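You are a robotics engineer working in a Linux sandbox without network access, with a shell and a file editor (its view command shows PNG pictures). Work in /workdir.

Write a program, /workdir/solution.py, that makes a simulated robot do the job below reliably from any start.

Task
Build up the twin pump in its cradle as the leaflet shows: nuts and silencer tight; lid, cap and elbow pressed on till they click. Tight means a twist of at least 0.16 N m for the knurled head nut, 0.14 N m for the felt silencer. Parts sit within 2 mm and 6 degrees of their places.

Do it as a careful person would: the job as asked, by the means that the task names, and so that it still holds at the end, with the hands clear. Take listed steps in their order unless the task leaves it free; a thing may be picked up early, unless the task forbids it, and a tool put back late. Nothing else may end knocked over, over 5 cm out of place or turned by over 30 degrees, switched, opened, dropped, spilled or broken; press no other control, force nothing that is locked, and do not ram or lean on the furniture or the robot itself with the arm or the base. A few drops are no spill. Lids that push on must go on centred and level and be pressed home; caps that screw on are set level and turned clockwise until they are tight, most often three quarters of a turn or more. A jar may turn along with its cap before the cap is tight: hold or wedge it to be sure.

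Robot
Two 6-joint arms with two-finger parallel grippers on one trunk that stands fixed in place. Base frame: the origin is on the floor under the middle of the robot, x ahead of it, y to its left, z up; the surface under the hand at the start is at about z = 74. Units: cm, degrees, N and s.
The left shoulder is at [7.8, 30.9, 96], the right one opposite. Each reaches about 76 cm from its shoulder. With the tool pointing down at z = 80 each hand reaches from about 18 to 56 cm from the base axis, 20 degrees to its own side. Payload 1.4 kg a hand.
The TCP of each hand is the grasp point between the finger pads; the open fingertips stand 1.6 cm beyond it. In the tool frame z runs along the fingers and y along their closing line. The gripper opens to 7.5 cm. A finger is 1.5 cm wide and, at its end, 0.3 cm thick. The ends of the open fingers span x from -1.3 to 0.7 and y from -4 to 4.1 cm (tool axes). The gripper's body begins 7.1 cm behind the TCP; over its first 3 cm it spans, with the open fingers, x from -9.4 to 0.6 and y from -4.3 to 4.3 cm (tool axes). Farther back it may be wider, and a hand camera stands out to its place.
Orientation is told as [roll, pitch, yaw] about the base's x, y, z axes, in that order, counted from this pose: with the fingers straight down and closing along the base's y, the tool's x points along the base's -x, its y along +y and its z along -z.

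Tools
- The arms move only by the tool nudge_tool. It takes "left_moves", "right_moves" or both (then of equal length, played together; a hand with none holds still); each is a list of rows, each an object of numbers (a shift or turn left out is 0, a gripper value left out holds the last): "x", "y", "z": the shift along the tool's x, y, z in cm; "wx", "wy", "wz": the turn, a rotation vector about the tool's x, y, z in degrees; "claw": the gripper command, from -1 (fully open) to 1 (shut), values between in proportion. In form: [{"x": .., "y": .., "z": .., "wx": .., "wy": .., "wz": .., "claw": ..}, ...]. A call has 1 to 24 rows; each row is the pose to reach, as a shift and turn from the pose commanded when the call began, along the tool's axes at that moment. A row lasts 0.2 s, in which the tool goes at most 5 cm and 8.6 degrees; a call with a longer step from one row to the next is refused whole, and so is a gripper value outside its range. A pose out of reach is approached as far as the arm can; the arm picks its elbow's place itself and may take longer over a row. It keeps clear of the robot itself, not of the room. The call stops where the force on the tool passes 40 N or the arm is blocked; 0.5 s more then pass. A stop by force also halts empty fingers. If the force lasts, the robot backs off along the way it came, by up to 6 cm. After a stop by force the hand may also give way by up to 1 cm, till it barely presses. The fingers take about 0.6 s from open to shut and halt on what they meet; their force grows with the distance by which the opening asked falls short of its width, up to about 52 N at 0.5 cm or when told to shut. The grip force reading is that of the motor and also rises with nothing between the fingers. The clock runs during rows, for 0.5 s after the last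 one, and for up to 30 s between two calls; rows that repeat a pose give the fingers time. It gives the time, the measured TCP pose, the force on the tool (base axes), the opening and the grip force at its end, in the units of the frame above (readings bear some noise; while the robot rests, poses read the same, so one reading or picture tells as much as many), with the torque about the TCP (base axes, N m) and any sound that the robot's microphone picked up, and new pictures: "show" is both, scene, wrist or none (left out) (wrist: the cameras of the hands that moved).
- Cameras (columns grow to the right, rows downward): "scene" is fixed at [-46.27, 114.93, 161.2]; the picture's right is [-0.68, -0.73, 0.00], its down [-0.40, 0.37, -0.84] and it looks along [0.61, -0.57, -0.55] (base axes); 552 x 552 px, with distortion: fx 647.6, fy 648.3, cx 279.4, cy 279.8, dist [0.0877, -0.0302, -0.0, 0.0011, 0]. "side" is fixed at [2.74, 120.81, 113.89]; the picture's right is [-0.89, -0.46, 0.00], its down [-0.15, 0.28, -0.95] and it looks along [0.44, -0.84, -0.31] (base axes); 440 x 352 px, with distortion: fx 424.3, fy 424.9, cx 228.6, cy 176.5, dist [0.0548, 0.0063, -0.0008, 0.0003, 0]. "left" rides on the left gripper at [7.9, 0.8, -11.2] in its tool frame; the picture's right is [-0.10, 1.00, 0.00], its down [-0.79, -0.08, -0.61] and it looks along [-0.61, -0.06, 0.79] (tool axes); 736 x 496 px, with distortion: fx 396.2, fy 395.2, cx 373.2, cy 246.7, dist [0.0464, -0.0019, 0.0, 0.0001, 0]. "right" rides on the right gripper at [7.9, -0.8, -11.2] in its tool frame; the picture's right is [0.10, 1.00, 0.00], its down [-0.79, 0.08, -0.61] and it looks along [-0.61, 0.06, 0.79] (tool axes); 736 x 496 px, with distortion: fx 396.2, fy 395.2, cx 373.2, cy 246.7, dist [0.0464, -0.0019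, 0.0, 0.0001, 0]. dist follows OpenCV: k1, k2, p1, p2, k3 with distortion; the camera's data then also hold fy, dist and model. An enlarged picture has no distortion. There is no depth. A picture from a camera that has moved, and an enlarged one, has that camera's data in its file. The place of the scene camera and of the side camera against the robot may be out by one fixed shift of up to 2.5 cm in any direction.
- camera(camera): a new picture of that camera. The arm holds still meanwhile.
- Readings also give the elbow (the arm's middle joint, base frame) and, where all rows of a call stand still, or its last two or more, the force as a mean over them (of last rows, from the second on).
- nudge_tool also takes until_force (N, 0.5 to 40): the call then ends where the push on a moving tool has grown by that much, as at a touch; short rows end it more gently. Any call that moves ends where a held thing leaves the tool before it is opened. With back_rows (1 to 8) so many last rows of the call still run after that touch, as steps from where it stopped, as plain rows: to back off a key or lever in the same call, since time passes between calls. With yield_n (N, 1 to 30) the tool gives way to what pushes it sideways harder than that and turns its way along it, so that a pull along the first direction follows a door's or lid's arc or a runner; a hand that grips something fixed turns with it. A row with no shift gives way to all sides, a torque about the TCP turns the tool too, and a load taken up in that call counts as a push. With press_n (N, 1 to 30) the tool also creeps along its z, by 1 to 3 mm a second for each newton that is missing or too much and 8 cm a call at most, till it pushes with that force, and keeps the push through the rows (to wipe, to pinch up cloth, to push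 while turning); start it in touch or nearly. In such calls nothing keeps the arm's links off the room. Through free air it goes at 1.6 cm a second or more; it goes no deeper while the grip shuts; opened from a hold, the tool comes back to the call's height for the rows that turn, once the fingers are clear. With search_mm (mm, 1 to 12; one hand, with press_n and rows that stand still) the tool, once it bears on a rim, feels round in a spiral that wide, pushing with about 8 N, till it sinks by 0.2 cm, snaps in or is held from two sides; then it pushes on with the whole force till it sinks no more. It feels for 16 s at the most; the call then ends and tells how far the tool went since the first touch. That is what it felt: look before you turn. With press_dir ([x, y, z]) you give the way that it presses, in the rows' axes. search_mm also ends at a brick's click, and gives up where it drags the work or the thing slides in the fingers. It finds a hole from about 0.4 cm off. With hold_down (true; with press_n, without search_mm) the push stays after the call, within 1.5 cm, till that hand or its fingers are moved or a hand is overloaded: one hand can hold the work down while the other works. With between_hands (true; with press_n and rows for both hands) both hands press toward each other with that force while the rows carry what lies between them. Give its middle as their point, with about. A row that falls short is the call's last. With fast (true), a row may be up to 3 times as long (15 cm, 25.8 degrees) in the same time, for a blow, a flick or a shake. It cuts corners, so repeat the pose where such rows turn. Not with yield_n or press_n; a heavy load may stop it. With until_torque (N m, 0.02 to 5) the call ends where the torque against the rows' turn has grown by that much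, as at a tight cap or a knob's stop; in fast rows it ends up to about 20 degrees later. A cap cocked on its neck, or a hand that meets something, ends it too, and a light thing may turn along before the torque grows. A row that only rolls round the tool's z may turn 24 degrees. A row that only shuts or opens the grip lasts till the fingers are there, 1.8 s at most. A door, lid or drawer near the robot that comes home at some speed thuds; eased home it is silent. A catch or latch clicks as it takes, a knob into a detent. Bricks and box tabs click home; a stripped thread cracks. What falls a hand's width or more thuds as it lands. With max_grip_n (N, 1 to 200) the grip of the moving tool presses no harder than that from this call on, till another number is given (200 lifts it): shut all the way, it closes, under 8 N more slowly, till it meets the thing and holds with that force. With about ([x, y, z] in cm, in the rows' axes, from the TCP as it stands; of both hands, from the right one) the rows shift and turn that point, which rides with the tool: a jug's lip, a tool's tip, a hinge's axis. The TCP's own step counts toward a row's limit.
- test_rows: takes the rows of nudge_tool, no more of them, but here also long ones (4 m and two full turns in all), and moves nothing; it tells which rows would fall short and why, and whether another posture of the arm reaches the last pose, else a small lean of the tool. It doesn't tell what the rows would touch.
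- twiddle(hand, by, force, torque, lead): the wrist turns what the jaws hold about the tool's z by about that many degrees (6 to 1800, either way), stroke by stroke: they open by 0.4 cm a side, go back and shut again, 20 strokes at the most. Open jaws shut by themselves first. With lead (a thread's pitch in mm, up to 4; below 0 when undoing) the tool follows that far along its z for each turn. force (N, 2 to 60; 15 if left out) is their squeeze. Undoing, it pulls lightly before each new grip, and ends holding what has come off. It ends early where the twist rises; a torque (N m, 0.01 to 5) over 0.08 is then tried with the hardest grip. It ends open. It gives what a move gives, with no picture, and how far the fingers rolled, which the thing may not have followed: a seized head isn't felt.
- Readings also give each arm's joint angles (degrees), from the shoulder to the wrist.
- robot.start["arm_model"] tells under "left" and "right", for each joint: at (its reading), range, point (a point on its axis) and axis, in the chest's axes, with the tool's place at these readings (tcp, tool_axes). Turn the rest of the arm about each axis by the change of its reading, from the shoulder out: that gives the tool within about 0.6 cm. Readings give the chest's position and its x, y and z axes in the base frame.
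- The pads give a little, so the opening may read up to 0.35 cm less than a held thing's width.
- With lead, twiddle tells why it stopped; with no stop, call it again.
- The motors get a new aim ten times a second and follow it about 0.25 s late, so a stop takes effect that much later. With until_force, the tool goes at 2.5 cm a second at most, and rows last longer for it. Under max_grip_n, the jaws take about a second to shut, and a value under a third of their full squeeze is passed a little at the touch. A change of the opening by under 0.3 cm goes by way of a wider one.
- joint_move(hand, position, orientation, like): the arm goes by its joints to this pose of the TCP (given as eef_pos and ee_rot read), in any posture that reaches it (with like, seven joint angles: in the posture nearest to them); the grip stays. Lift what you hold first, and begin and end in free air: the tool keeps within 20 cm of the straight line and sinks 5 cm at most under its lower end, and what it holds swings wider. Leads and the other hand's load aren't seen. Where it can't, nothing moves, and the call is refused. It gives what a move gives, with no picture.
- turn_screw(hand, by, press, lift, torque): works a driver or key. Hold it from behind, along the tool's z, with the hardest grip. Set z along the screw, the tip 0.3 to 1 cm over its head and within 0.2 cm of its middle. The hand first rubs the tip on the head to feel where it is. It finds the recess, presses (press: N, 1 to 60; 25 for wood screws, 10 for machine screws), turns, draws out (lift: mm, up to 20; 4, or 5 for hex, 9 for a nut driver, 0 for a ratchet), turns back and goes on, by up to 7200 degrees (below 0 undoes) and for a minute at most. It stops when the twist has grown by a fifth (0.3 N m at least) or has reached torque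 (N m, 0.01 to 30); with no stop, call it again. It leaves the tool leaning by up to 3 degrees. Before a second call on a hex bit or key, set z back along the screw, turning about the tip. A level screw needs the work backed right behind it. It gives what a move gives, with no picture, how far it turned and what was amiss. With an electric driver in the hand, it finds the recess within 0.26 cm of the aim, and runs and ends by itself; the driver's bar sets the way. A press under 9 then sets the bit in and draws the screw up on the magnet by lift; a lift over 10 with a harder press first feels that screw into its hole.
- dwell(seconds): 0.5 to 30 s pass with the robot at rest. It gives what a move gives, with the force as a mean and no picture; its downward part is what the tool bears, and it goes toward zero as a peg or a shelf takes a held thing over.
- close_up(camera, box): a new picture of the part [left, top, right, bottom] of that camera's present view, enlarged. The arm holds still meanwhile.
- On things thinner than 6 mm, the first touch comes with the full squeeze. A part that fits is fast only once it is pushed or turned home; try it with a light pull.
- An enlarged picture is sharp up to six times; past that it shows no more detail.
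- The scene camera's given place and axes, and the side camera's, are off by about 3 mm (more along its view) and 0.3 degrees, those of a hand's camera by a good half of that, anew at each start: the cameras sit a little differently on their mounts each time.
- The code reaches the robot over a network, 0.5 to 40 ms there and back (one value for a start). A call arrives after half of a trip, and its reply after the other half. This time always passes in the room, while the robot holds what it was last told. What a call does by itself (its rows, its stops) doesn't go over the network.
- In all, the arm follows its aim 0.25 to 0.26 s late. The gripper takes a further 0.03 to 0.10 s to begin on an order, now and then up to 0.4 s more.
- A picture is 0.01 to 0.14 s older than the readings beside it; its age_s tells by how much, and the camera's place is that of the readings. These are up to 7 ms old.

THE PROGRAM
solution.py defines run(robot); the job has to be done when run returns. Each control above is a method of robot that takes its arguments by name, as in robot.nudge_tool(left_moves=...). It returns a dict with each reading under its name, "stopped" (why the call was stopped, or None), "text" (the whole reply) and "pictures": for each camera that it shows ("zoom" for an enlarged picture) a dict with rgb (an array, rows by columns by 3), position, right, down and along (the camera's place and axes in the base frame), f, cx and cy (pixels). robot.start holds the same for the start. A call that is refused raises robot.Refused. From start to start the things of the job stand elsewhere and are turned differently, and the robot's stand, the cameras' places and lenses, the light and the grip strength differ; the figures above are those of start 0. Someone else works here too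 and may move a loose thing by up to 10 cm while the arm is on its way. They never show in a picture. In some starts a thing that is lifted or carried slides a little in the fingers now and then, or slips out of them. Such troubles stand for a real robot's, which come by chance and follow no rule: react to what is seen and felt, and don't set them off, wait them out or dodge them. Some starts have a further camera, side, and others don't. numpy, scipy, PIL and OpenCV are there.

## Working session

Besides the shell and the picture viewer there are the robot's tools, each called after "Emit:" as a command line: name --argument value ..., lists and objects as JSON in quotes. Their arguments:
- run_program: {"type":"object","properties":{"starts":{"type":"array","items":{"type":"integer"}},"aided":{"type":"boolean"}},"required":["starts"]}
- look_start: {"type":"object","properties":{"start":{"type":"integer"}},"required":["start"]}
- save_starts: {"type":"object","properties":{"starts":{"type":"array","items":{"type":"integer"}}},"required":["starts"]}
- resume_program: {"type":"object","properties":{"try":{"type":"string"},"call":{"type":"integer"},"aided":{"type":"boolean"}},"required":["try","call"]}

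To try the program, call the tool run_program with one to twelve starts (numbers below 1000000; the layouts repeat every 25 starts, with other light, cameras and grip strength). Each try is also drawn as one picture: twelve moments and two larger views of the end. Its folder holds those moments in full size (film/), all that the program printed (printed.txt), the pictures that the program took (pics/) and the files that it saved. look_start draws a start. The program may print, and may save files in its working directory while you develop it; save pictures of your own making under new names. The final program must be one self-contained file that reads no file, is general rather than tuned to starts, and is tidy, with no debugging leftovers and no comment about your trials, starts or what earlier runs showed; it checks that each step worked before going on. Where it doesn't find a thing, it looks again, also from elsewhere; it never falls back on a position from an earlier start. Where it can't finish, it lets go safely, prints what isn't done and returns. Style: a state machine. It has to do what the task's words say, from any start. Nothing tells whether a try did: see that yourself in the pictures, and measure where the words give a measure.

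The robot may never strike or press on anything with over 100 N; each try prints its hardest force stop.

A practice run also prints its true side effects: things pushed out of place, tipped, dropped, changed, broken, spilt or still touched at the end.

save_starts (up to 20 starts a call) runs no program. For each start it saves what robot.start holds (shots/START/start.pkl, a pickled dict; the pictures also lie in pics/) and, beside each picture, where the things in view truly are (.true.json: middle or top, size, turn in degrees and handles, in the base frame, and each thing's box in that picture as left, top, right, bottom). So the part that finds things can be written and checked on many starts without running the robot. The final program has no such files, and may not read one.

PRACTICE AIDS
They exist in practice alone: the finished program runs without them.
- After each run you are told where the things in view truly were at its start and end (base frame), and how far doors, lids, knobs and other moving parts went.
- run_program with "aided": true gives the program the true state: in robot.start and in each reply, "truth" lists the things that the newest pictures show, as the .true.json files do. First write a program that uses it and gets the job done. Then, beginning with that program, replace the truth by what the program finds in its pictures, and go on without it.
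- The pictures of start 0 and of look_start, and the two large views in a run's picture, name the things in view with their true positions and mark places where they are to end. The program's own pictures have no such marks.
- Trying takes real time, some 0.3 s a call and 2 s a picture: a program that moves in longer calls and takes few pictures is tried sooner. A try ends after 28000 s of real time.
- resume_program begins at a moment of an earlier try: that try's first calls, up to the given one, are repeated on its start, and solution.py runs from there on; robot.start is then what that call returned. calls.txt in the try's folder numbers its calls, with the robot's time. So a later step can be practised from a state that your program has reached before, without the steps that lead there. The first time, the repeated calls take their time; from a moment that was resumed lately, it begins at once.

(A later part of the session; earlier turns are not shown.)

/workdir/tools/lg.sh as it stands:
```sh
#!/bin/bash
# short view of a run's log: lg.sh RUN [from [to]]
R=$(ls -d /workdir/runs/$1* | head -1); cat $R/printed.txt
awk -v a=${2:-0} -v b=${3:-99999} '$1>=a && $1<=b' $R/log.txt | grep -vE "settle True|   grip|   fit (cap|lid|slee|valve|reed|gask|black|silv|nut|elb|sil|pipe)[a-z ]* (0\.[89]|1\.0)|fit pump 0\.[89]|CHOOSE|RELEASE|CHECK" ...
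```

Emit:
run_program --starts '[2,6,8,13,16,17]' --aided true

```text
start 2: the program ran to its end; ended at 3834 s after 2315 calls; force stops 0; side effects: none; picture: runs/026_start2/film.png
truly, at the start (base frame, cm): twin cylinder sleeve middle [60.2, 43.5, 75.6], turned 71.0 degrees; pegged valve plate middle [61.8, 26.3, 74.8], turned 43.0 degrees; reed valve middle [24.1, 63.9, 74.4], turned 94.0 degrees; head gasket middle [40.5, 63.0, 75.8], turned -90.0 degrees; black intake head middle [49.4, 49.6, 75.1], turned 129.0 degrees; twin cylinder sleeve middle [60.7, 11.4, 75.6], turned -19.0 degrees; pegged valve plate middle [41.0, 2.5, 74.8], turned -96.0 degrees; reed valve middle [26.6, 7.2, 74.4], turned 57.0 degrees; head gasket middle [57.0, -21.0, 75.8], turned -90.0 degrees; silver outlet head middle [26.8, -19.9, 75.1], turned 62.0 degrees; copper link pipe middle [29.0, 21.0, 76.4], turned -90.0 degrees; twin pump capacitor middle [63.1, 62.2, 77.6], turned 97.0 degrees; knurled head nut middle [31.8, 34.2, 74.7], turned 147.0 degrees; knurled head nut middle [54.1, 60.6, 74.7], turned 68.0 degrees; knurled head nut middle [57.6, 0.5, 74.7], turned -123.0 degrees; knurled head nut middle [47.7, -6.4, 74.7], turned 75.0 degrees
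truly, at the end (base frame, cm): twin cylinder sleeve middle [42.9, 27.1, 86.6], turned 56.0 degrees; pegged valve plate middle [42.9, 15.1, 89.0], turned 89.0 degrees; reed valve middle [42.9, 27.0, 89.6], turned 90.0 degrees; head gasket middle [43.0, 27.1, 89.3], turned -90.0 degrees; black intake head middle [43.0, 27.1, 90.6], turned -90.0 degrees; twin cylinder sleeve middle [42.9, 15.1, 86.6], turned -48.0 degrees; pegged valve plate middle [42.9, 27.0, 89.0], turned -90.0 degrees; reed valve middle [42.9, 15.1, 89.6], turned 89.0 degrees; head gasket middle [43.0, 15.0, 89.3], turned -90.0 degrees; silver outlet head middle [43.0, 15.1, 90.6], turned -90.0 degrees; copper link pipe middle [42.2, 41.9, 74.5], turned 11.0 degrees; twin pump capacitor middle [48.9, 21.1, 85.7], turned 52.0 degrees; knurled head nut middle [46.3, 27.1, 92.4], turned 97.0 degrees; knurled head nut middle [39.5, 15.1, 92.4], turned 84.0 degrees; knurled head nut middle [46.3, 15.1, 92.4], turned -157.0 degrees; knurled head nut middle [39.5, 27.1, 92.4], turned -159.0 degrees
insert: the silencer doesn't go on
insert: the silencer doesn't go on
insert: the pipe doesn't show in the fingers
insert: the pipe doesn't show in the fingers
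take: the pipe is no longer there
choose: no pipe can be found and taken
choose: no pipe can be found and taken
choose: no pipe can be found and taken
choose: no pipe can be found and taken
choose: no pipe can be found and taken
choose: no pipe can be found and taken
Not done: pipe
fitted 19 pump [43.38 20.8  74.29]

start 6: the program ran to its end; ended at 1218 s after 671 calls; force stops 3, the hardest at 41 N; side effects: none; picture: runs/026_start6/film.png
truly, at the start (base frame, cm): twin cylinder sleeve middle [30.4, 34.6, 75.6], turned 161.0 degrees; pegged valve plate middle [70.1, 45.1, 74.8], turned 144.0 degrees; reed valve middle [51.8, 12.5, 74.4], turned 2.0 degrees; head gasket middle [40.4, 62.9, 75.8], turned -91.0 degrees; black intake head middle [71.8, 63.2, 75.1], turned -62.0 degrees; twin cylinder sleeve middle [65.5, 26.4, 75.6], turned 95.0 degrees; pegged valve plate middle [36.5, -19.3, 74.8], turned 162.0 degrees; reed valve middle [49.4, -30.6, 74.4], turned 138.0 degrees; head gasket middle [57.0, -21.0, 75.8], turned -90.0 degrees; silver outlet head middle [42.6, -2.3, 75.1], turned 110.0 degrees; copper link pipe middle [29.0, 21.0, 76.4], turned -90.0 degrees; twin pump capacitor middle [35.7, 56.3, 77.6], turned -117.0 degrees; knurled head nut middle [49.0, 41.5, 74.7], turned 25.0 degrees; knurled head nut middle [52.0, 70.9, 74.7], turned -121.0 degrees; knurled head nut middle [51.0, -6.9, 74.7], turned -93.0 degrees; knurled head nut middle [32.9, 4.9, 74.7], turned 51.0 degrees
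truly, at the end (base frame, cm): twin cylinder sleeve middle [43.0, 27.0, 86.6], turned 131.0 degrees; pegged valve plate middle [43.1, 15.1, 89.0], turned 90.0 degrees; reed valve middle [51.8, 14.5, 74.4], turned 4.0 degrees; head gasket middle [40.4, 62.9, 75.8], turned -91.0 degrees; black intake head middle [71.8, 63.2, 75.1], turned -62.0 degrees; twin cylinder sleeve middle [43.0, 15.0, 86.6], turned 65.0 degrees; pegged valve plate middle [43.0, 27.0, 89.0], turned -90.0 degrees; reed valve middle [43.0, 26.9, 89.6], turned -89.0 degrees; head gasket middle [57.0, -21.0, 75.8], turned -90.0 degrees; silver outlet head middle [42.6, -2.3, 75.1], turned 110.0 degrees; copper link pipe middle [29.0, 21.0, 76.4], turned -90.0 degrees; twin pump capacitor middle [49.0, 21.1, 85.7], turned -115.0 degrees; knurled head nut middle [49.0, 41.5, 74.7], turned 25.0 degrees; knurled head nut middle [52.0, 70.9, 74.7], turned -121.0 degrees; knurled head nut middle [51.0, -6.9, 74.7], turned -93.0 degrees; knurled head nut middle [32.9, 4.9, 74.7], turned 51.0 degrees
choose: no reed valve can be found and taken
choose: no reed valve can be found and taken
choose: no reed valve can be found and taken
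choose: no reed valve can be found and taken
drag: the hand met something
choose: no reed valve can be found and taken
choose: no reed valve can be found and taken
approach: the arm was stopped on its way
drag: the hand met something
Not done: reed valve, gasket, gasket, black head, silver head, nut, nut, nut, nut, elbow, silencer, pipe
fitted 8 pump [42.53 21.19 74.32]

start 8: the program ran to its end; ended at 3779 s after 2347 calls; force stops 2, the hardest at 49 N; side effects: tw body tipped; picture: runs/026_start8/film.png
truly, at the start (base frame, cm): twin cylinder sleeve middle [52.2, -7.9, 75.6], turned -137.0 degrees; pegged valve plate middle [40.6, -8.3, 74.8], turned 153.0 degrees; reed valve middle [31.0, -0.2, 74.4], turned -32.0 degrees; head gasket middle [40.5, 13.0, 75.8], turned -90.0 degrees; black intake head middle [73.3, -8.5, 75.1], turned 26.0 degrees; twin cylinder sleeve middle [22.3, -70.5, 75.6], turned -163.0 degrees; pegged valve plate middle [37.3, -49.1, 74.8], turned -20.0 degrees; reed valve middle [45.7, -54.0, 74.4], turned 73.0 degrees; head gasket middle [57.0, -71.0, 75.8], turned -90.0 degrees; silver outlet head middle [56.4, -49.8, 75.1], turned 28.0 degrees; copper link pipe middle [29.0, -29.0, 76.4], turned -90.0 degrees; twin pump capacitor middle [64.4, -9.5, 77.6], turned 99.0 degrees; knurled head nut middle [54.8, 6.8, 74.7], turned 78.0 degrees; knurled head nut middle [61.0, 21.3, 74.7], turned 151.0 degrees; knurled head nut middle [44.4, -77.8, 74.7], turned 63.0 degrees; knurled head nut middle [27.4, -47.0, 74.7], turned 9.0 degrees
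truly, at the end (base frame, cm): twin cylinder sleeve middle [57.7, -25.9, 83.6], turned 83.0 degrees; pegged valve plate middle [60.1, -14.7, 79.2], turned 90.0 degrees; reed valve middle [60.7, -14.7, 79.1], turned -90.0 degrees; head gasket middle [60.4, -14.7, 79.2], turned 90.0 degrees; black intake head middle [61.7, -14.7, 79.1], turned -90.0 degrees; twin cylinder sleeve middle [57.7, -14.7, 79.3], turned -90.0 degrees; pegged valve plate middle [60.1, -25.9, 83.4], turned -90.0 degrees; reed valve middle [60.8, -25.9, 83.4], turned 93.0 degrees; head gasket middle [60.4, -25.9, 83.4], turned -90.0 degrees; silver outlet head middle [61.7, -25.9, 83.4], turned -90.0 degrees; copper link pipe middle [42.8, -29.0, 77.3], turned 90.0 degrees; twin pump capacitor middle [56.9, -22.5, 75.8], turned 89.0 degrees; knurled head nut middle [63.5, -13.6, 82.3], turned 89.0 degrees; knurled head nut middle [63.5, -24.8, 86.6], turned 87.0 degrees; knurled head nut middle [63.4, -27.2, 80.3], turned 90.0 degrees; knurled head nut middle [63.4, -16.0, 76.0], turned 91.0 degrees
insert: the silencer doesn't go on
insert: the silencer doesn't go on
screw: the silencer doesn't show on its thread
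approach: the arm was stopped on its way
the pipe is not on its seat
choose: no pipe can be found and taken
choose: no pipe can be found and taken
choose: no pipe can be found and taken
choose: no pipe can be found and taken
choose: no pipe can be found and taken
choose: no pipe can be found and taken
choose: no pipe can be found and taken
choose: no pipe can be found and taken
Not done: pipe
fitted 19 pump [ 43.58 -28.78  74.27]

start 13: the program ran to its end; ended at 3165 s after 1936 calls; force stops 0; side effects: none; picture: runs/026_start13/film.png
truly, at the start (base frame, cm): twin cylinder sleeve middle [62.2, 37.2, 75.6], turned -80.0 degrees; pegged valve plate middle [49.0, 40.5, 74.8], turned 24.0 degrees; reed valve middle [32.9, 19.6, 74.4], turned 68.0 degrees; head gasket middle [40.5, 63.0, 75.8], turned -90.0 degrees; black intake head middle [63.2, 51.1, 75.1], turned -4.0 degrees; twin cylinder sleeve middle [46.5, -35.7, 75.6], turned 161.0 degrees; pegged valve plate middle [56.8, 4.5, 74.8], turned -75.0 degrees; reed valve middle [56.9, 24.3, 74.4], turned 6.0 degrees; head gasket middle [57.0, -21.0, 75.8], turned -90.0 degrees; silver outlet head middle [43.0, -6.2, 75.1], turned -179.0 degrees; copper link pipe middle [29.0, 21.0, 76.4], turned -90.0 degrees; twin pump capacitor middle [68.8, 20.3, 77.6], turned -103.0 degrees; knurled head nut middle [56.3, 34.3, 74.7], turned 154.0 degrees; knurled head nut middle [73.7, 58.7, 74.7], turned 150.0 degrees; knurled head nut middle [42.4, 2.6, 74.7], turned -173.0 degrees; knurled head nut middle [56.6, 19.0, 74.7], turned 68.0 degrees
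truly, at the end (base frame, cm): twin cylinder sleeve middle [42.9, 27.0, 86.6], turned -95.0 degrees; pegged valve plate middle [43.0, 26.9, 89.0], turned -90.0 degrees; reed valve middle [42.9, 15.0, 89.6], turned 89.0 degrees; head gasket middle [43.1, 26.9, 89.3], turned -90.0 degrees; black intake head middle [43.0, 27.0, 90.6], turned -90.0 degrees; twin cylinder sleeve middle [42.9, 15.0, 86.6], turned -123.0 degrees; pegged valve plate middle [43.0, 15.0, 89.0], turned -90.0 degrees; reed valve middle [43.0, 27.0, 89.6], turned -91.0 degrees; head gasket middle [43.0, 15.0, 89.3], turned 90.0 degrees; silver outlet head middle [43.0, 15.0, 90.6], turned -90.0 degrees; copper link pipe middle [29.0, 21.0, 76.4], turned -90.0 degrees; twin pump capacitor middle [48.9, 20.9, 85.7], turned -56.0 degrees; knurled head nut middle [39.6, 27.0, 92.4], turned 109.0 degrees; knurled head nut middle [39.5, 15.0, 92.4], turned 177.0 degrees; knurled head nut middle [46.4, 27.0, 92.4], turned -136.0 degrees; knurled head nut middle [46.3, 15.0, 92.4], turned 121.0 degrees
take: the silencer is not in the fingers
choose: no silencer can be found and taken
choose: no silencer can be found and taken
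choose: no silencer can be found and taken
choose: no silencer can be found and taken
choose: no silencer can be found and taken
choose: no silencer can be found and taken
choose: no silencer can be found and taken
choose: no silencer can be found and taken
Not done: silencer, pipe
fitted 18 pump [42.64 21.35 74.3 ]

start 16: the program ran to its end; ended at 3635 s after 2337 calls; force stops 4, the hardest at 42 N; side effects: none; picture: runs/026_start16/film.png
truly, at the start (base frame, cm): twin cylinder sleeve middle [57.9, 62.8, 75.6], turned 125.0 degrees; pegged valve plate middle [65.4, 35.9, 74.8], turned 76.0 degrees; reed valve middle [30.2, 58.9, 74.4], turned 51.0 degrees; head gasket middle [35.5, 68.0, 75.8], turned -90.0 degrees; black intake head middle [72.2, 57.4, 75.1], turned 171.0 degrees; twin cylinder sleeve middle [55.7, 7.5, 75.6], turned 172.0 degrees; pegged valve plate middle [26.6, 10.3, 74.8], turned -76.0 degrees; reed valve middle [22.3, -21.3, 74.4], turned 163.0 degrees; head gasket middle [52.0, -16.0, 75.8], turned -90.0 degrees; silver outlet head middle [35.8, -9.2, 75.1], turned 21.0 degrees; copper link pipe middle [24.0, 26.0, 76.4], turned -90.0 degrees; twin pump capacitor middle [42.3, 54.8, 77.6], turned -102.0 degrees; knurled head nut middle [51.0, 62.3, 74.7], turned -76.0 degrees; knurled head nut middle [55.5, 37.4, 74.7], turned -90.0 degrees; knurled head nut middle [44.5, 3.5, 74.7], turned -14.0 degrees; knurled head nut middle [51.0, 33.5, 74.7], turned 69.0 degrees
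truly, at the end (base frame, cm): twin cylinder sleeve middle [37.9, 20.0, 86.6], turned 82.0 degrees; pegged valve plate middle [37.9, 32.0, 89.2], turned 90.0 degrees; reed valve middle [37.9, 31.9, 89.7], turned -90.0 degrees; head gasket middle [37.9, 32.1, 89.4], turned -90.0 degrees; black intake head middle [38.0, 32.0, 90.7], turned -90.0 degrees; twin cylinder sleeve middle [38.0, 32.0, 86.7], turned -172.0 degrees; pegged valve plate middle [38.0, 20.0, 89.1], turned 90.0 degrees; reed valve middle [38.0, 19.9, 89.6], turned -90.0 degrees; head gasket middle [37.9, 20.0, 89.4], turned 90.0 degrees; silver outlet head middle [38.0, 20.0, 90.6], turned -90.0 degrees; copper link pipe middle [37.1, 44.9, 74.5], turned -119.0 degrees; twin pump capacitor middle [44.0, 26.0, 85.8], turned -140.0 degrees; knurled head nut middle [34.6, 19.9, 92.4], turned -60.0 degrees; knurled head nut middle [41.4, 19.9, 92.4], turned -96.0 degrees; knurled head nut middle [41.4, 31.9, 92.5], turned 8.0 degrees; knurled head nut middle [34.6, 31.9, 92.5], turned 163.0 degrees
approach: no clear way
insert: the pipe doesn't go on
insert: the pipe doesn't go on
set_down: row 1 steps farther than a row can; nothing moved
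choose: no pipe can be found and taken
choose: no pipe can be found and taken
choose: no pipe can be found and taken
choose: no pipe can be found and taken
choose: no pipe can be found and taken
Not done: pipe
fitted 19 pump [37.33 26.17 74.31]

start 17: the program ran to its end; ended at 2096 s after 1506 calls; force stops 0; side effects: none; picture: runs/026_start17/film.png
truly, at the start (base frame, cm): twin cylinder sleeve middle [25.5, -8.5, 75.6], turned -124.0 degrees; pegged valve plate middle [43.2, -8.8, 74.8], turned -43.0 degrees; reed valve middle [52.5, 2.6, 74.4], turned 48.0 degrees; head gasket middle [40.5, 13.0, 75.8], turned -90.0 degrees; black intake head middle [50.4, 24.3, 75.1], turned 64.0 degrees; twin cylinder sleeve middle [50.3, -45.7, 75.6], turned 86.0 degrees; pegged valve plate middle [59.4, -55.3, 74.8], turned -140.0 degrees; reed valve middle [43.1, -51.6, 74.4], turned 120.0 degrees; head gasket middle [57.0, -71.0, 75.8], turned -90.0 degrees; silver outlet head middle [24.2, -63.4, 75.1], turned 162.0 degrees; copper link pipe middle [29.0, -29.0, 76.4], turned -90.0 degrees; twin pump capacitor middle [58.3, -23.7, 77.6], turned 39.0 degrees; knurled head nut middle [61.3, 17.2, 74.7], turned -61.0 degrees; knurled head nut middle [32.8, -11.1, 74.7], turned 137.0 degrees; knurled head nut middle [48.1, -57.7, 74.7], turned 170.0 degrees; knurled head nut middle [53.8, -82.9, 74.7], turned 149.0 degrees
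truly, at the end (base frame, cm): twin cylinder sleeve middle [42.9, -22.9, 86.6], turned 160.0 degrees; pegged valve plate middle [42.9, -22.9, 89.0], turned -90.0 degrees; reed valve middle [42.9, -35.0, 89.6], turned -91.0 degrees; head gasket middle [43.0, -23.0, 89.3], turned -90.0 degrees; black intake head middle [43.0, -22.9, 90.6], turned -90.0 degrees; twin cylinder sleeve middle [42.9, -35.0, 86.6], turned 143.0 degrees; pegged valve plate middle [42.9, -35.0, 89.0], turned -91.0 degrees; reed valve middle [42.9, -23.0, 89.6], turned 90.0 degrees; head gasket middle [42.9, -34.9, 89.3], turned -90.0 degrees; silver outlet head middle [42.9, -34.9, 90.6], turned -90.0 degrees; copper link pipe middle [43.0, -28.9, 92.9], turned 90.0 degrees; twin pump capacitor middle [48.9, -29.0, 85.7], turned 22.0 degrees; knurled head nut middle [46.3, -35.0, 92.4], turned -126.0 degrees; knurled head nut middle [46.3, -23.0, 92.4], turned 140.0 degrees; knurled head nut middle [39.5, -23.0, 92.4], turned 4.0 degrees; knurled head nut middle [39.5, -35.0, 92.4], turned -76.0 degrees
The pump is built up.
fitted 20 pump [ 42.21 -28.97  74.24]
```

```bash
cd /workdir; awk 'NR%8==0' /tmp/mon.txt | tr '\n' ';'; echo; grep -n -E "CHOOSE (elbow|silencer|pipe)" runs/026_start17/log.txt; tools/lg.sh 026_start17 | awk '/APPROACH elbow/{p=1} p' | cut -c1-175 | grep -v "scan\|fit pump 0.00" | head -120
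```

```text
00:51:12 1074 1.59;00:56:33 889 0.62;01:01:53 858 0.72;01:07:13 830 0.52;01:12:34 851 1.10;01:17:54 904 1.64;01:23:15 868 0.79;01:28:35 742 0.14;
1311:1347 1877.7 CHOOSE elbow  cpu 200
1345:1384 1920.7 CHOOSE silencer  cpu 207
1434:1469 2046.9 CHOOSE pipe  cpu 218
1347 APPROACH elbow right elbow at [32.2 -43.1] tilt 0 cost 1.1 -> seat 
1349 TAKE elbow 
1358 BRING elbow 
1361 fit elbow 0.76 140 [-0.01 0.07 0.08 -0.31 0.19 0.05]
1361 hold [-0.01 0.04 0.04 -0.3 -0.03 0.19]
1361 INSERT elbow 
1370 settle False [0.16 -0.06 0.3 -0.76 -0.38 0.06]
1371 fit elbow 0.78 150 [-0.04 0.01 0.02 0.32 -0.09 0.71]
1371 hold [-0.04 0.05 0.06 0.02 -0.12 0.9 ]
1375 sink 0.25 0.46 [-0.17 -7.16 17.47 0.54 0.68 -0.07] [-6.7 0.1 -1.9] 2
1376 sink 0.25 0.18 [0.02 -7.27 17.29 0.5 0.56 -0.12] [-6.3 1.3 -2.4] 2
1377 sink 0.25 0.04 [0.16 -7.23 17.26 0.51 0.37 -0.09] [-1.9 -0.1 0.9] 2
1378 sink 0.25 0.23 [0.06 -7.21 17.03 0.59 0.86 -0.02] [-6.4 0.1 -1.1] 2
1379 sink 0.25 0.30 [-0.01 -7.14 16.73 0.32 -0.27 -0.15] [5.9 0.1 0.8] 3
1380 bear [0. 0. 0.] [0.01 -7.14 16.72 0.41 -0.29 -0.24] [4.9 0.4 -0.2] 3
1384 seated True [0.06 -7.18 16.79] 1.23
1384 FITTED elbow [0.06 -7.18 16.79 0.37 -1.17 -1.38]
1384 APPROACH silencer right silencer at [60.4 -8.3] tilt 30 cost 1.8 -> seat 
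1386 fit silencer 0.77 164 [0.5 -0.03 0.08 -0. 0.3 -0.01]
1386 TAKE silencer 
1388 fit silencer 0.79 174 [-0.07 -0.17 0.06 -0.05 0.42 -0.01]
1396 settle False [0.05 0.05 0.24 -0.14 -0.17 0.02]
1399 BRING silencer 
1401 fit silencer 0.72 139 [0.15 0.04 0.26 0.66 -0.18 -0.02]
1401 fit silencer 0.73 138 [0.16 0.04 0.26 0.66 -0.24 -0.01]
1401 hold [0.22 0.04 0.5 0.57 -0.31 -0.01]
1401 INSERT silencer 
1409 settle False [0.16 0.06 -0.11 -0.15 0.31 0.14]
1410 fit silencer 0.68 139 [-0.02 0.02 0.01 0.13 -0.04 0.02]
1410 fit silencer 0.68 138 [-0.01 0. 0. -0.02 -0.07 0.04]
1410 hold [0.2 0.06 0.5 0.7 -0.35 0. ]
1415 settle False [0.04 -0.23 -0.07 -0.43 0.14 0.19]
1416 sink 0.25 0.31 [-0.08 7.2 17.57 0.14 0.46 89.68] [-3.4 0.7 -1.6] 3
1417 sink 0.25 0.29 [0.08 7.02 17.29 -0.36 0.65 90.11] [1.7 1.3 1.7] 3
1418 sink 0.25 0.02 [0.07 7.07 17.27 -0.37 0.64 90.24] [5.5 0.2 2.7] 3
1419 sink 0.25 0.15 [0.04 7.05 17.12 -0.39 0.89 90.36] [-2.7 -0.8 1. ] 3
1420 sink 0.25 -0.04 [-0.05 7.03 17.16 -0.31 0.22 89.01] [8.3 0.8 4.1] 3
1421 bear [-0. -0. -5.] [-0.19 7.06 17.09 -0.43 0.5 89.02] [-3.4 0.1 2.4] 3
1422 bear [-0. -0. -7.] [-0.12 6.99 17.05 -0.34 0.51 88.76] [1.5 -0.4 8.6] 3
1423 bear [0. 0. 0.] [-0.02 6.93 17.13 -0.41 0.37 88.38] [1.1 1.5 -0.1] 3
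1423 START_THREAD silencer 
1424 swing [0.03 7.11 20. ] yaw -82.1 lag [-0.16 1.18 0.41 -0.06 -0.9 -0.43] W [3.31 0.92 -2.29 -0.28] tq 0.07 F [-9.7 -5.5 -1.6] w 3.02 
1425 bear [0. 0. 0.] [0.02 7.37 17.09 0.44 0.01 -82.43] [-4.2 -0.9 -1.1] 3
1427 SCREW silencer 
1429 swing [-0.15 7.38 20.59] yaw 123.5 lag [0.3 0.91 -0.8 0.74 0.76 -0.48] W [11.47 3.55 5.32 0.16] tq -0.14 F [-8.8 -2.8 -3.8] w 4.70 
1430 seated True [0.17 7.11 17.05] 0.99
1433 swing [-0.05 6.9 20.33] yaw -100.6 lag [-0.16 1.31 0.42 0.14 -0.61 0.86] W [4.07 1.06 -2.11 -0.28] tq 0.08 F [-2.7 -1.6 2. ] w 3.03 
1434 bear [0. 0. 0.] [42.38 -22.08 94.67] [-0.4 0.1 0.5] 3
1436 swing [-0.16 7.51 20.62] yaw 123.8 lag [0.16 0.7 -0.4 0.39 0.68 -0.44] W [7.16 2.06 2.72 0.12] tq 0.02 F [-3.4 -2.4 -0.4] w 4.73 
1437 seated True [0.16 7.12 16.98] 0.96
1440 swing [-0.06 6.93 20.19] yaw -100.5 lag [-0.12 1.47 -0. 0.72 -0.39 1. ] W [8.35 2.63 0.67 -0.43] tq 0.04 F [-3. -0.4 0.5] w 3.04 
1441 bear [0. 0. 0.] [42.33 -22.1 94.51] [-2.7 0.7 -2.6] 3
1443 swing [-0.17 7.33 20.57] yaw 123.6 lag [0.29 0.83 -0.54 0.42 0.58 -0.4 ] W [8.91 2.97 3.59 0.11] tq -0.15 F [-10.6 -2.3 -4.6] w 4.71 
1444 seated True [0.14 7.08 16.94] 0.85
1448 swing [-0.06 6.88 20.09] yaw -100.8 lag [-0.07 1.55 -0.29 0.75 -0.34 0.81] W [11.01 3.5 2.25 -0.46] tq 0.11 F [-4.5 -0.8 0.6] w 3.03 
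1449 bear [0. 0. 0.] [42.36 -22.08 94.39] [-0.3 0.9 0.5] 3
1451 swing [-0.14 7.42 20.58] yaw 123.9 lag [0.25 0.75 -0.38 0.33 0.7 -0.19] W [7.11 2.5 2.56 0.07] tq -0.11 F [-8.5 -1.9 -4.4] w 4.73 
1452 seated True [0.17 7.15 16.85] 1.05
1455 swing [-0.05 6.95 20.07] yaw -99.6 lag [-0.19 1.29 0.24 0.55 -0.53 1.79] W [5.39 1.88 -0.86 -0.5 ] tq 0.35 F [1.2 0.8 3.1] w 3.08 
1456 bear [0. 0. 0.] [42.42 -22.11 94.38] [-0.5 0.9 -0.2] 3
1458 swing [-0.15 7.48 20.5 ] yaw 123.9 lag [0.17 0.97 -0.66 0.64 0.6 -0.38] W [10.76 2.96 4.39 0.13] tq -0.05 F [-6.2 -2.1 -1.7] w 4.75 
1459 seated True [0.17 7.14 16.79] 1.09
1462 swing [-0.18 7.41 20.19] yaw 119.4 lag [-0.04 0.03 0.4 -0.35 -0.07 0.21] W [-3.01 -0.73 -2.48 -0.06] tq -0.27 F [-4.6 -0.8 -2.6] w 3.01 stopped in row 3 (right hand): the
1463 swing [-0.14 7.57 20.17] yaw 116.1 lag [0.06 -0.24 1.44 -1.04 -0.51 3.02] W [-13.38 -1.39 -8.9 -0.65] tq 0.27 F [1.5 -1.4 1.3] w 3.01 
1464 swing [-0.02 7.45 20.14] yaw 112.0 lag [-0.05 -0.42 1.64 -1.46 -0.07 5.29] W [-16.19 -1.23 -10.27 -1.08] tq 0.78 F [-1.3 -2.7 0.7] w 3.01 
1465 bear [0. 0. 0.] [42.31 -21.37 94.41] [-6.3 -0.6 -3.8] 3
1469 seated True [0.12 7.16 16.75] 0.82
1469 FITTED silencer [0.12 7.16 16.75 -0.64 -0.5 89.98]
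1469 APPROACH pipe right pipe at [28.4 -28.8] tilt 10 cost 1.7 -> seat 
1472 TAKE pipe 
1478 settle False [-0.13 0.06 -0.14 0.13 -0.21 -0.08]
1481 BRING pipe 
1484 hold [0.11 -0.08 -0.17 -0.19 -1.83 0.12]
1484 INSERT pipe 
1491 hold [0.16 -0.15 -0.06 -0.56 -2.63 0.09]
1491 fit pump 0.78 736 [0.06 0.03 -0.01 0.12 -0.03 0.01]
1493 sink 0.25 0.15 [-0.03 -0.03 17.77 -0.23 -0.25 0.37] [-3.4 -0.3 -0.8] 3
1494 sink 0.25 0.49 [-0.02 0.09 17.28 -0.37 0.45 0.75] [-0.5 0.8 1.8] 3
1495 sink 0.25 0.27 [-0.08 -0. 17.01 -0.4 1.02 0.59] [-7.2 -0.7 -2.7] 3
1496 sink 0.25 0.33 [-0.06 -0.01 16.68 -0.42 1.4 0.74] [-5.8 0. -1.8] 3
1497 sink 0.38 0.03 [-0.01 -0.01 16.65 -0.41 1.38 0.71] [-5.8 -0.3 1.2] 3
1498 sink 0.35 -0.06 [0.05 -0.02 16.71 -0.35 0.2 -0.03] [5.6 0.7 5.2] 3
1499 bear [-0. -0. -5.] [0.01 0.17 16.66 -0.35 0.33 0.29] [-0.1 -0.9 2.6] 3
1500 bear [-0. -0. -7.] [-0.07 0.07 16.62 -0.26 0.53 0.14] [-3.6 -1.5 2.9] 3
1501 bear [0. 0. 0.] [-0.01 0.11 16.7 -0.39 0.38 0.29] [-3.1 -0.5 -0.9] 3
1505 seated True [-0.03 -0.02 16.36] 1.72
1505 FITTED pipe [-0.03 -0.02 16.36 -1.14 1.29 0.32]
1505 FINISH 
```

View /workdir/runs/026_start17/film.png

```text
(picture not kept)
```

```bash
cd /workdir; for s in 2 6 8 13 16 17; do d=runs/026_start$s; echo $s $(ls $d/pics/*.png | wc -l) pics, $(for k in 100 500 1000 1500 2000; do f=$(ls $d/ck | sed 's/.pkl//' | sort -n | awk -v k=$k '$1>=k' | head -1); [ -n "$f" ] && echo -n "$f@$(date -r $d/ck/$f.pkl +%H:%M) "; done) end $(date -r $d/log.txt +%H:%M); done; du -sh runs; df -h /workdir | tail -1; tools/lg.sh 026_start8 | awk '/APPROACH silencer/{p=1} p' | cut -c1-165 | grep -v "scan\|fit pump 0.00\|   sink\|fit sil" | awk '$1<1900' | grep -v " sink\| bear\| hold" | head -90
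```

```text
2 492 pics, 100@00:53 501@01:08 1012@01:39 1506@02:12 2053@02:43 end 02:55
6 112 pics, 105@00:53 530@01:09 end 01:27
8 470 pics, 115@00:54 500@01:08 1047@01:37 1500@02:14 2039@02:39 end 02:52
13 421 pics, 113@00:53 528@01:09 1044@01:40 1511@02:11 end 02:35
16 484 pics, 100@00:53 511@01:08 1061@01:42 1629@02:22 2050@02:44 end 02:57
17 203 pics, 103@00:54 547@01:09 1046@01:40 1501@02:11 end 02:11
3.9G	runs
/dev/vda        252G  5.4G   76G   7% /
1500 APPROACH silencer right silencer at [22.9 -19.5] tilt 10 cost 2.2 -> seat 
1502 TAKE silencer 
1512 BRING silencer 
1514 INSERT silencer 
1590 TROUBLE insert
1590 RECOVER silencer 
1593 BRING silencer 
1595 INSERT silencer 
1640 settle False [0.08 -0.14 0.26 -0.29 -0.83 0.26]
1671 TROUBLE insert
1671 RECOVER silencer 
1674 SET_DOWN silencer 
1686 APPROACH silencer right silencer at [37.5 -10.7] tilt 20 cost 1.8 -> seat 
1688 TAKE silencer 
1695 BRING silencer 
1697 INSERT silencer 
1717 START_THREAD silencer 
1718 swing [0.08 7.1 20.06] yaw -74.2 lag [0.19 1.7 -0.45 0.72 0.62 0.56] W [13.65 5.66 3.46 -0.74] tq 0.08 F [-11.6 -4.6 -1.8] w 3.08 
1721 SCREW silencer 
1723 swing [-0.18 7.41 20.81] yaw 128.0 lag [-0.4 -0.48 0.4 0.65 0.28 -0.26] W [-5.58 -3. -2.04 0.09] tq -0.11 F [4.9 2.5 -0.7] w 4.74 
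1724 seated True [0.12 7.09 17.13] 1.35
1728 swing [-0.02 6.97 20.22] yaw -101.3 lag [0.25 -0.35 1.33 0.24 -0.28 1.09] W [-13.8 -1.14 -7.66 -0.34] tq 0.09 F [2.6 -0.4 1.5] w 3.04 
1731 swing [-0.13 7.36 20.83] yaw 127.5 lag [-0.27 -0.43 0.31 0.83 0.39 -0.5 ] W [-4.58 -2.4 -1.41 0.14] tq -0.09 F [6.7 3.3 2.2] w 4.74 
1732 seated True [0.09 7.06 17.08] 1.16
1735 swing [-0.04 7.03 20.22] yaw -101.4 lag [0.26 -0.14 1.12 0.45 -0.11 1.02] W [-10.6 -0.52 -6.18 -0.3 ] tq 0.06 F [1. -1.4 0.7] w 3.06 
1738 swing [-0.09 7.46 20.7 ] yaw 127.4 lag [-0.39 -0.8 0.77 0.54 0.38 -0.65] W [-10.69 -4.37 -4.43 0.19] tq -0.07 F [8.5 2.8 1.7] w 4.74 
1739 seated False [0. 7.2 17.08] 0.00
1739 TROUBLE screw
1739 RECOVER silencer 
1744 INSPECT silencer 
1747 fit pump 0.72 1194 [0.02 0.12 -0.05 -0.02 -0.12 -0.02]
1747 seated True [0.01 7.2 16.99] 0.05
1747 SCREW silencer 
1750 swing [0.25 7.2 20.57] yaw 122.6 lag [0.04 0.23 -1.21 2.93 0.62 -0.21] W [12.35 2.63 9.1 0.07] tq -0.11 F [3.9 1.7 0.7] w 4.77 
1751 seated True [0.09 7.02 17.02] 1.22
1755 settle False [-0.58 -0.16 0.11 -1.08 2.3 0.06]
1757 swing [0.07 7.17 20.06] yaw -101.6 lag [0.21 0.37 0.07 1.78 -0.02 0.91] W [2.01 1.69 0.91 -0.16] tq 0.18 F [9.2 1.4 5.9] w 3.08 
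1760 swing [0.05 7.21 20.48] yaw 122.5 lag [-0.13 -0.31 -0.73 2.16 0.25 -0.37] W [5.33 0.43 5.73 0.09] tq -0.10 F [10. 2.4 2.5] w 4.74 
1761 seated True [0.1 7.08 16.93] 1.29
1765 settle False [-0.07 -0.04 0.18 -0.67 0.6 -0.11]
1767 swing [-0.07 6.95 20.06] yaw -101.8 lag [0.29 0.8 -0.32 1.81 -0.32 0.8 ] W [7.72 3.04 3.15 -0.1 ] tq 0.14 F [1.9 0.2 3.3] w 3.04 
1770 swing [0.03 7.18 20.18] yaw 122.4 lag [-0.05 -0.41 -0.67 2.1 0.42 -0.32] W [4.16 0.46 5.27 0.09] tq -0.09 F [7.9 2.9 2.5] w 4.75 
1771 seated True [0.13 7.05 16.92] 1.33
1775 settle False [0.13 0.09 0.45 -0.14 -0.12 0.03]
1777 swing [0.04 7.43 19.72] yaw 100.5 lag [-0.04 -1.2 1. -1. -0.34 -0.46] W [-15.83 -4. -6.45 0.11] tq 0.02 F [-0.1 0.6 0.4] w 3.08 stopped in row 3 (right hand): t
1778 swing [0.27 7.41 19.71] yaw 97.9 lag [0.03 0.09 0.85 -1.8 0.29 3.84] W [-8.24 0.03 -6.17 -0.65] tq 0.94 F [-1.5 -2. 2.9] w 3.08 
1783 seated True [0.09 7.05 16.86] 1.13
1783 FITTED silencer [0.09 7.05 16.86 -1.02 -0.48 74.98]
1783 APPROACH pipe right pipe at [29.8 -28.6] tilt -25 cost 2.2 -> [23.5 -46.8] 
1784 TROUBLE approach
1784 RECOVER pipe 
1789 APPROACH pipe right pipe at [29.8 -28.6] tilt -30 cost 2.4 -> [23.5 -46.8] 
1792 TAKE pipe 
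1804 STAGE pipe 
1816 APPROACH pipe right pipe at [23.4 -46.6] tilt 0 cost 1.1 -> seat 
1818 TAKE pipe 
1827 BRING pipe 
1829 fit pump 0.18 821 [0.04 0.05 -0.02 0.02 -0.11 0.03]
1829 INSERT pipe 
1832 fit pump 0.16 724 [0.13 -0.04 0. -0.08 -0.26 0.14]
1833 fit pump 0.16 809 [0.1 -0.08 0.02 -0.11 -0.17 0.08]
1845 fit pump 0.20 852 [0.03 -0.03 -0.02 -0. -0.12 0.05]
1845 fit pipe 0.26 109 [0.03 -0.04 0.06 0.14 1.04 -0.98]
1845 seated False [0. 0. 16.5] 0.00
1845 INSPECT pipe 
1847 fit pump 0.15 1129 [0.12 -0.08 0.03 -0.03 -0.22 0.04]
1847 fit pipe 0.24 113 [-0.1 0.01 0.16 0.22 -0.62 0.09]
1847 seated False [0. 0. 16.5] 0.00
1849 fit pump 0.14 617 [-0.01 -0.01 -0.01 -0.03 0.04 -0.06]
1849 fit pipe 0.25 102 [0.16 -0.1 -0.39 -0.28 0.2 0.19]
1849 seated False [0. 0. 16.5] 0.00
1851 fit pump 0.10 421 [0.04 0.2 -0.02 0.2 -0.1 -0.12]
1851 fit pipe 0.08 27 [-0.16 -0. 0.05 0.07 -1.37 1.76]
1851 seated False [0. 0. 16.5] 0.00
1856 fit pump 0.17 1066 [-0.17 0.1 -0.09 0.08 0.2 -0. ]
1858 fit pump 0.45 134 [0.03 0.07 -0.04 0.05 -0.03 -0.02]
1874 fit pump 0.34 717 [0.14 -0.07 -0.06 -0.1 -0.13 -0.06]
1881 fit pump 0.47 461 [-0.19 -0.06 -0.1 -0.03 0.34 -0.1 ]
```

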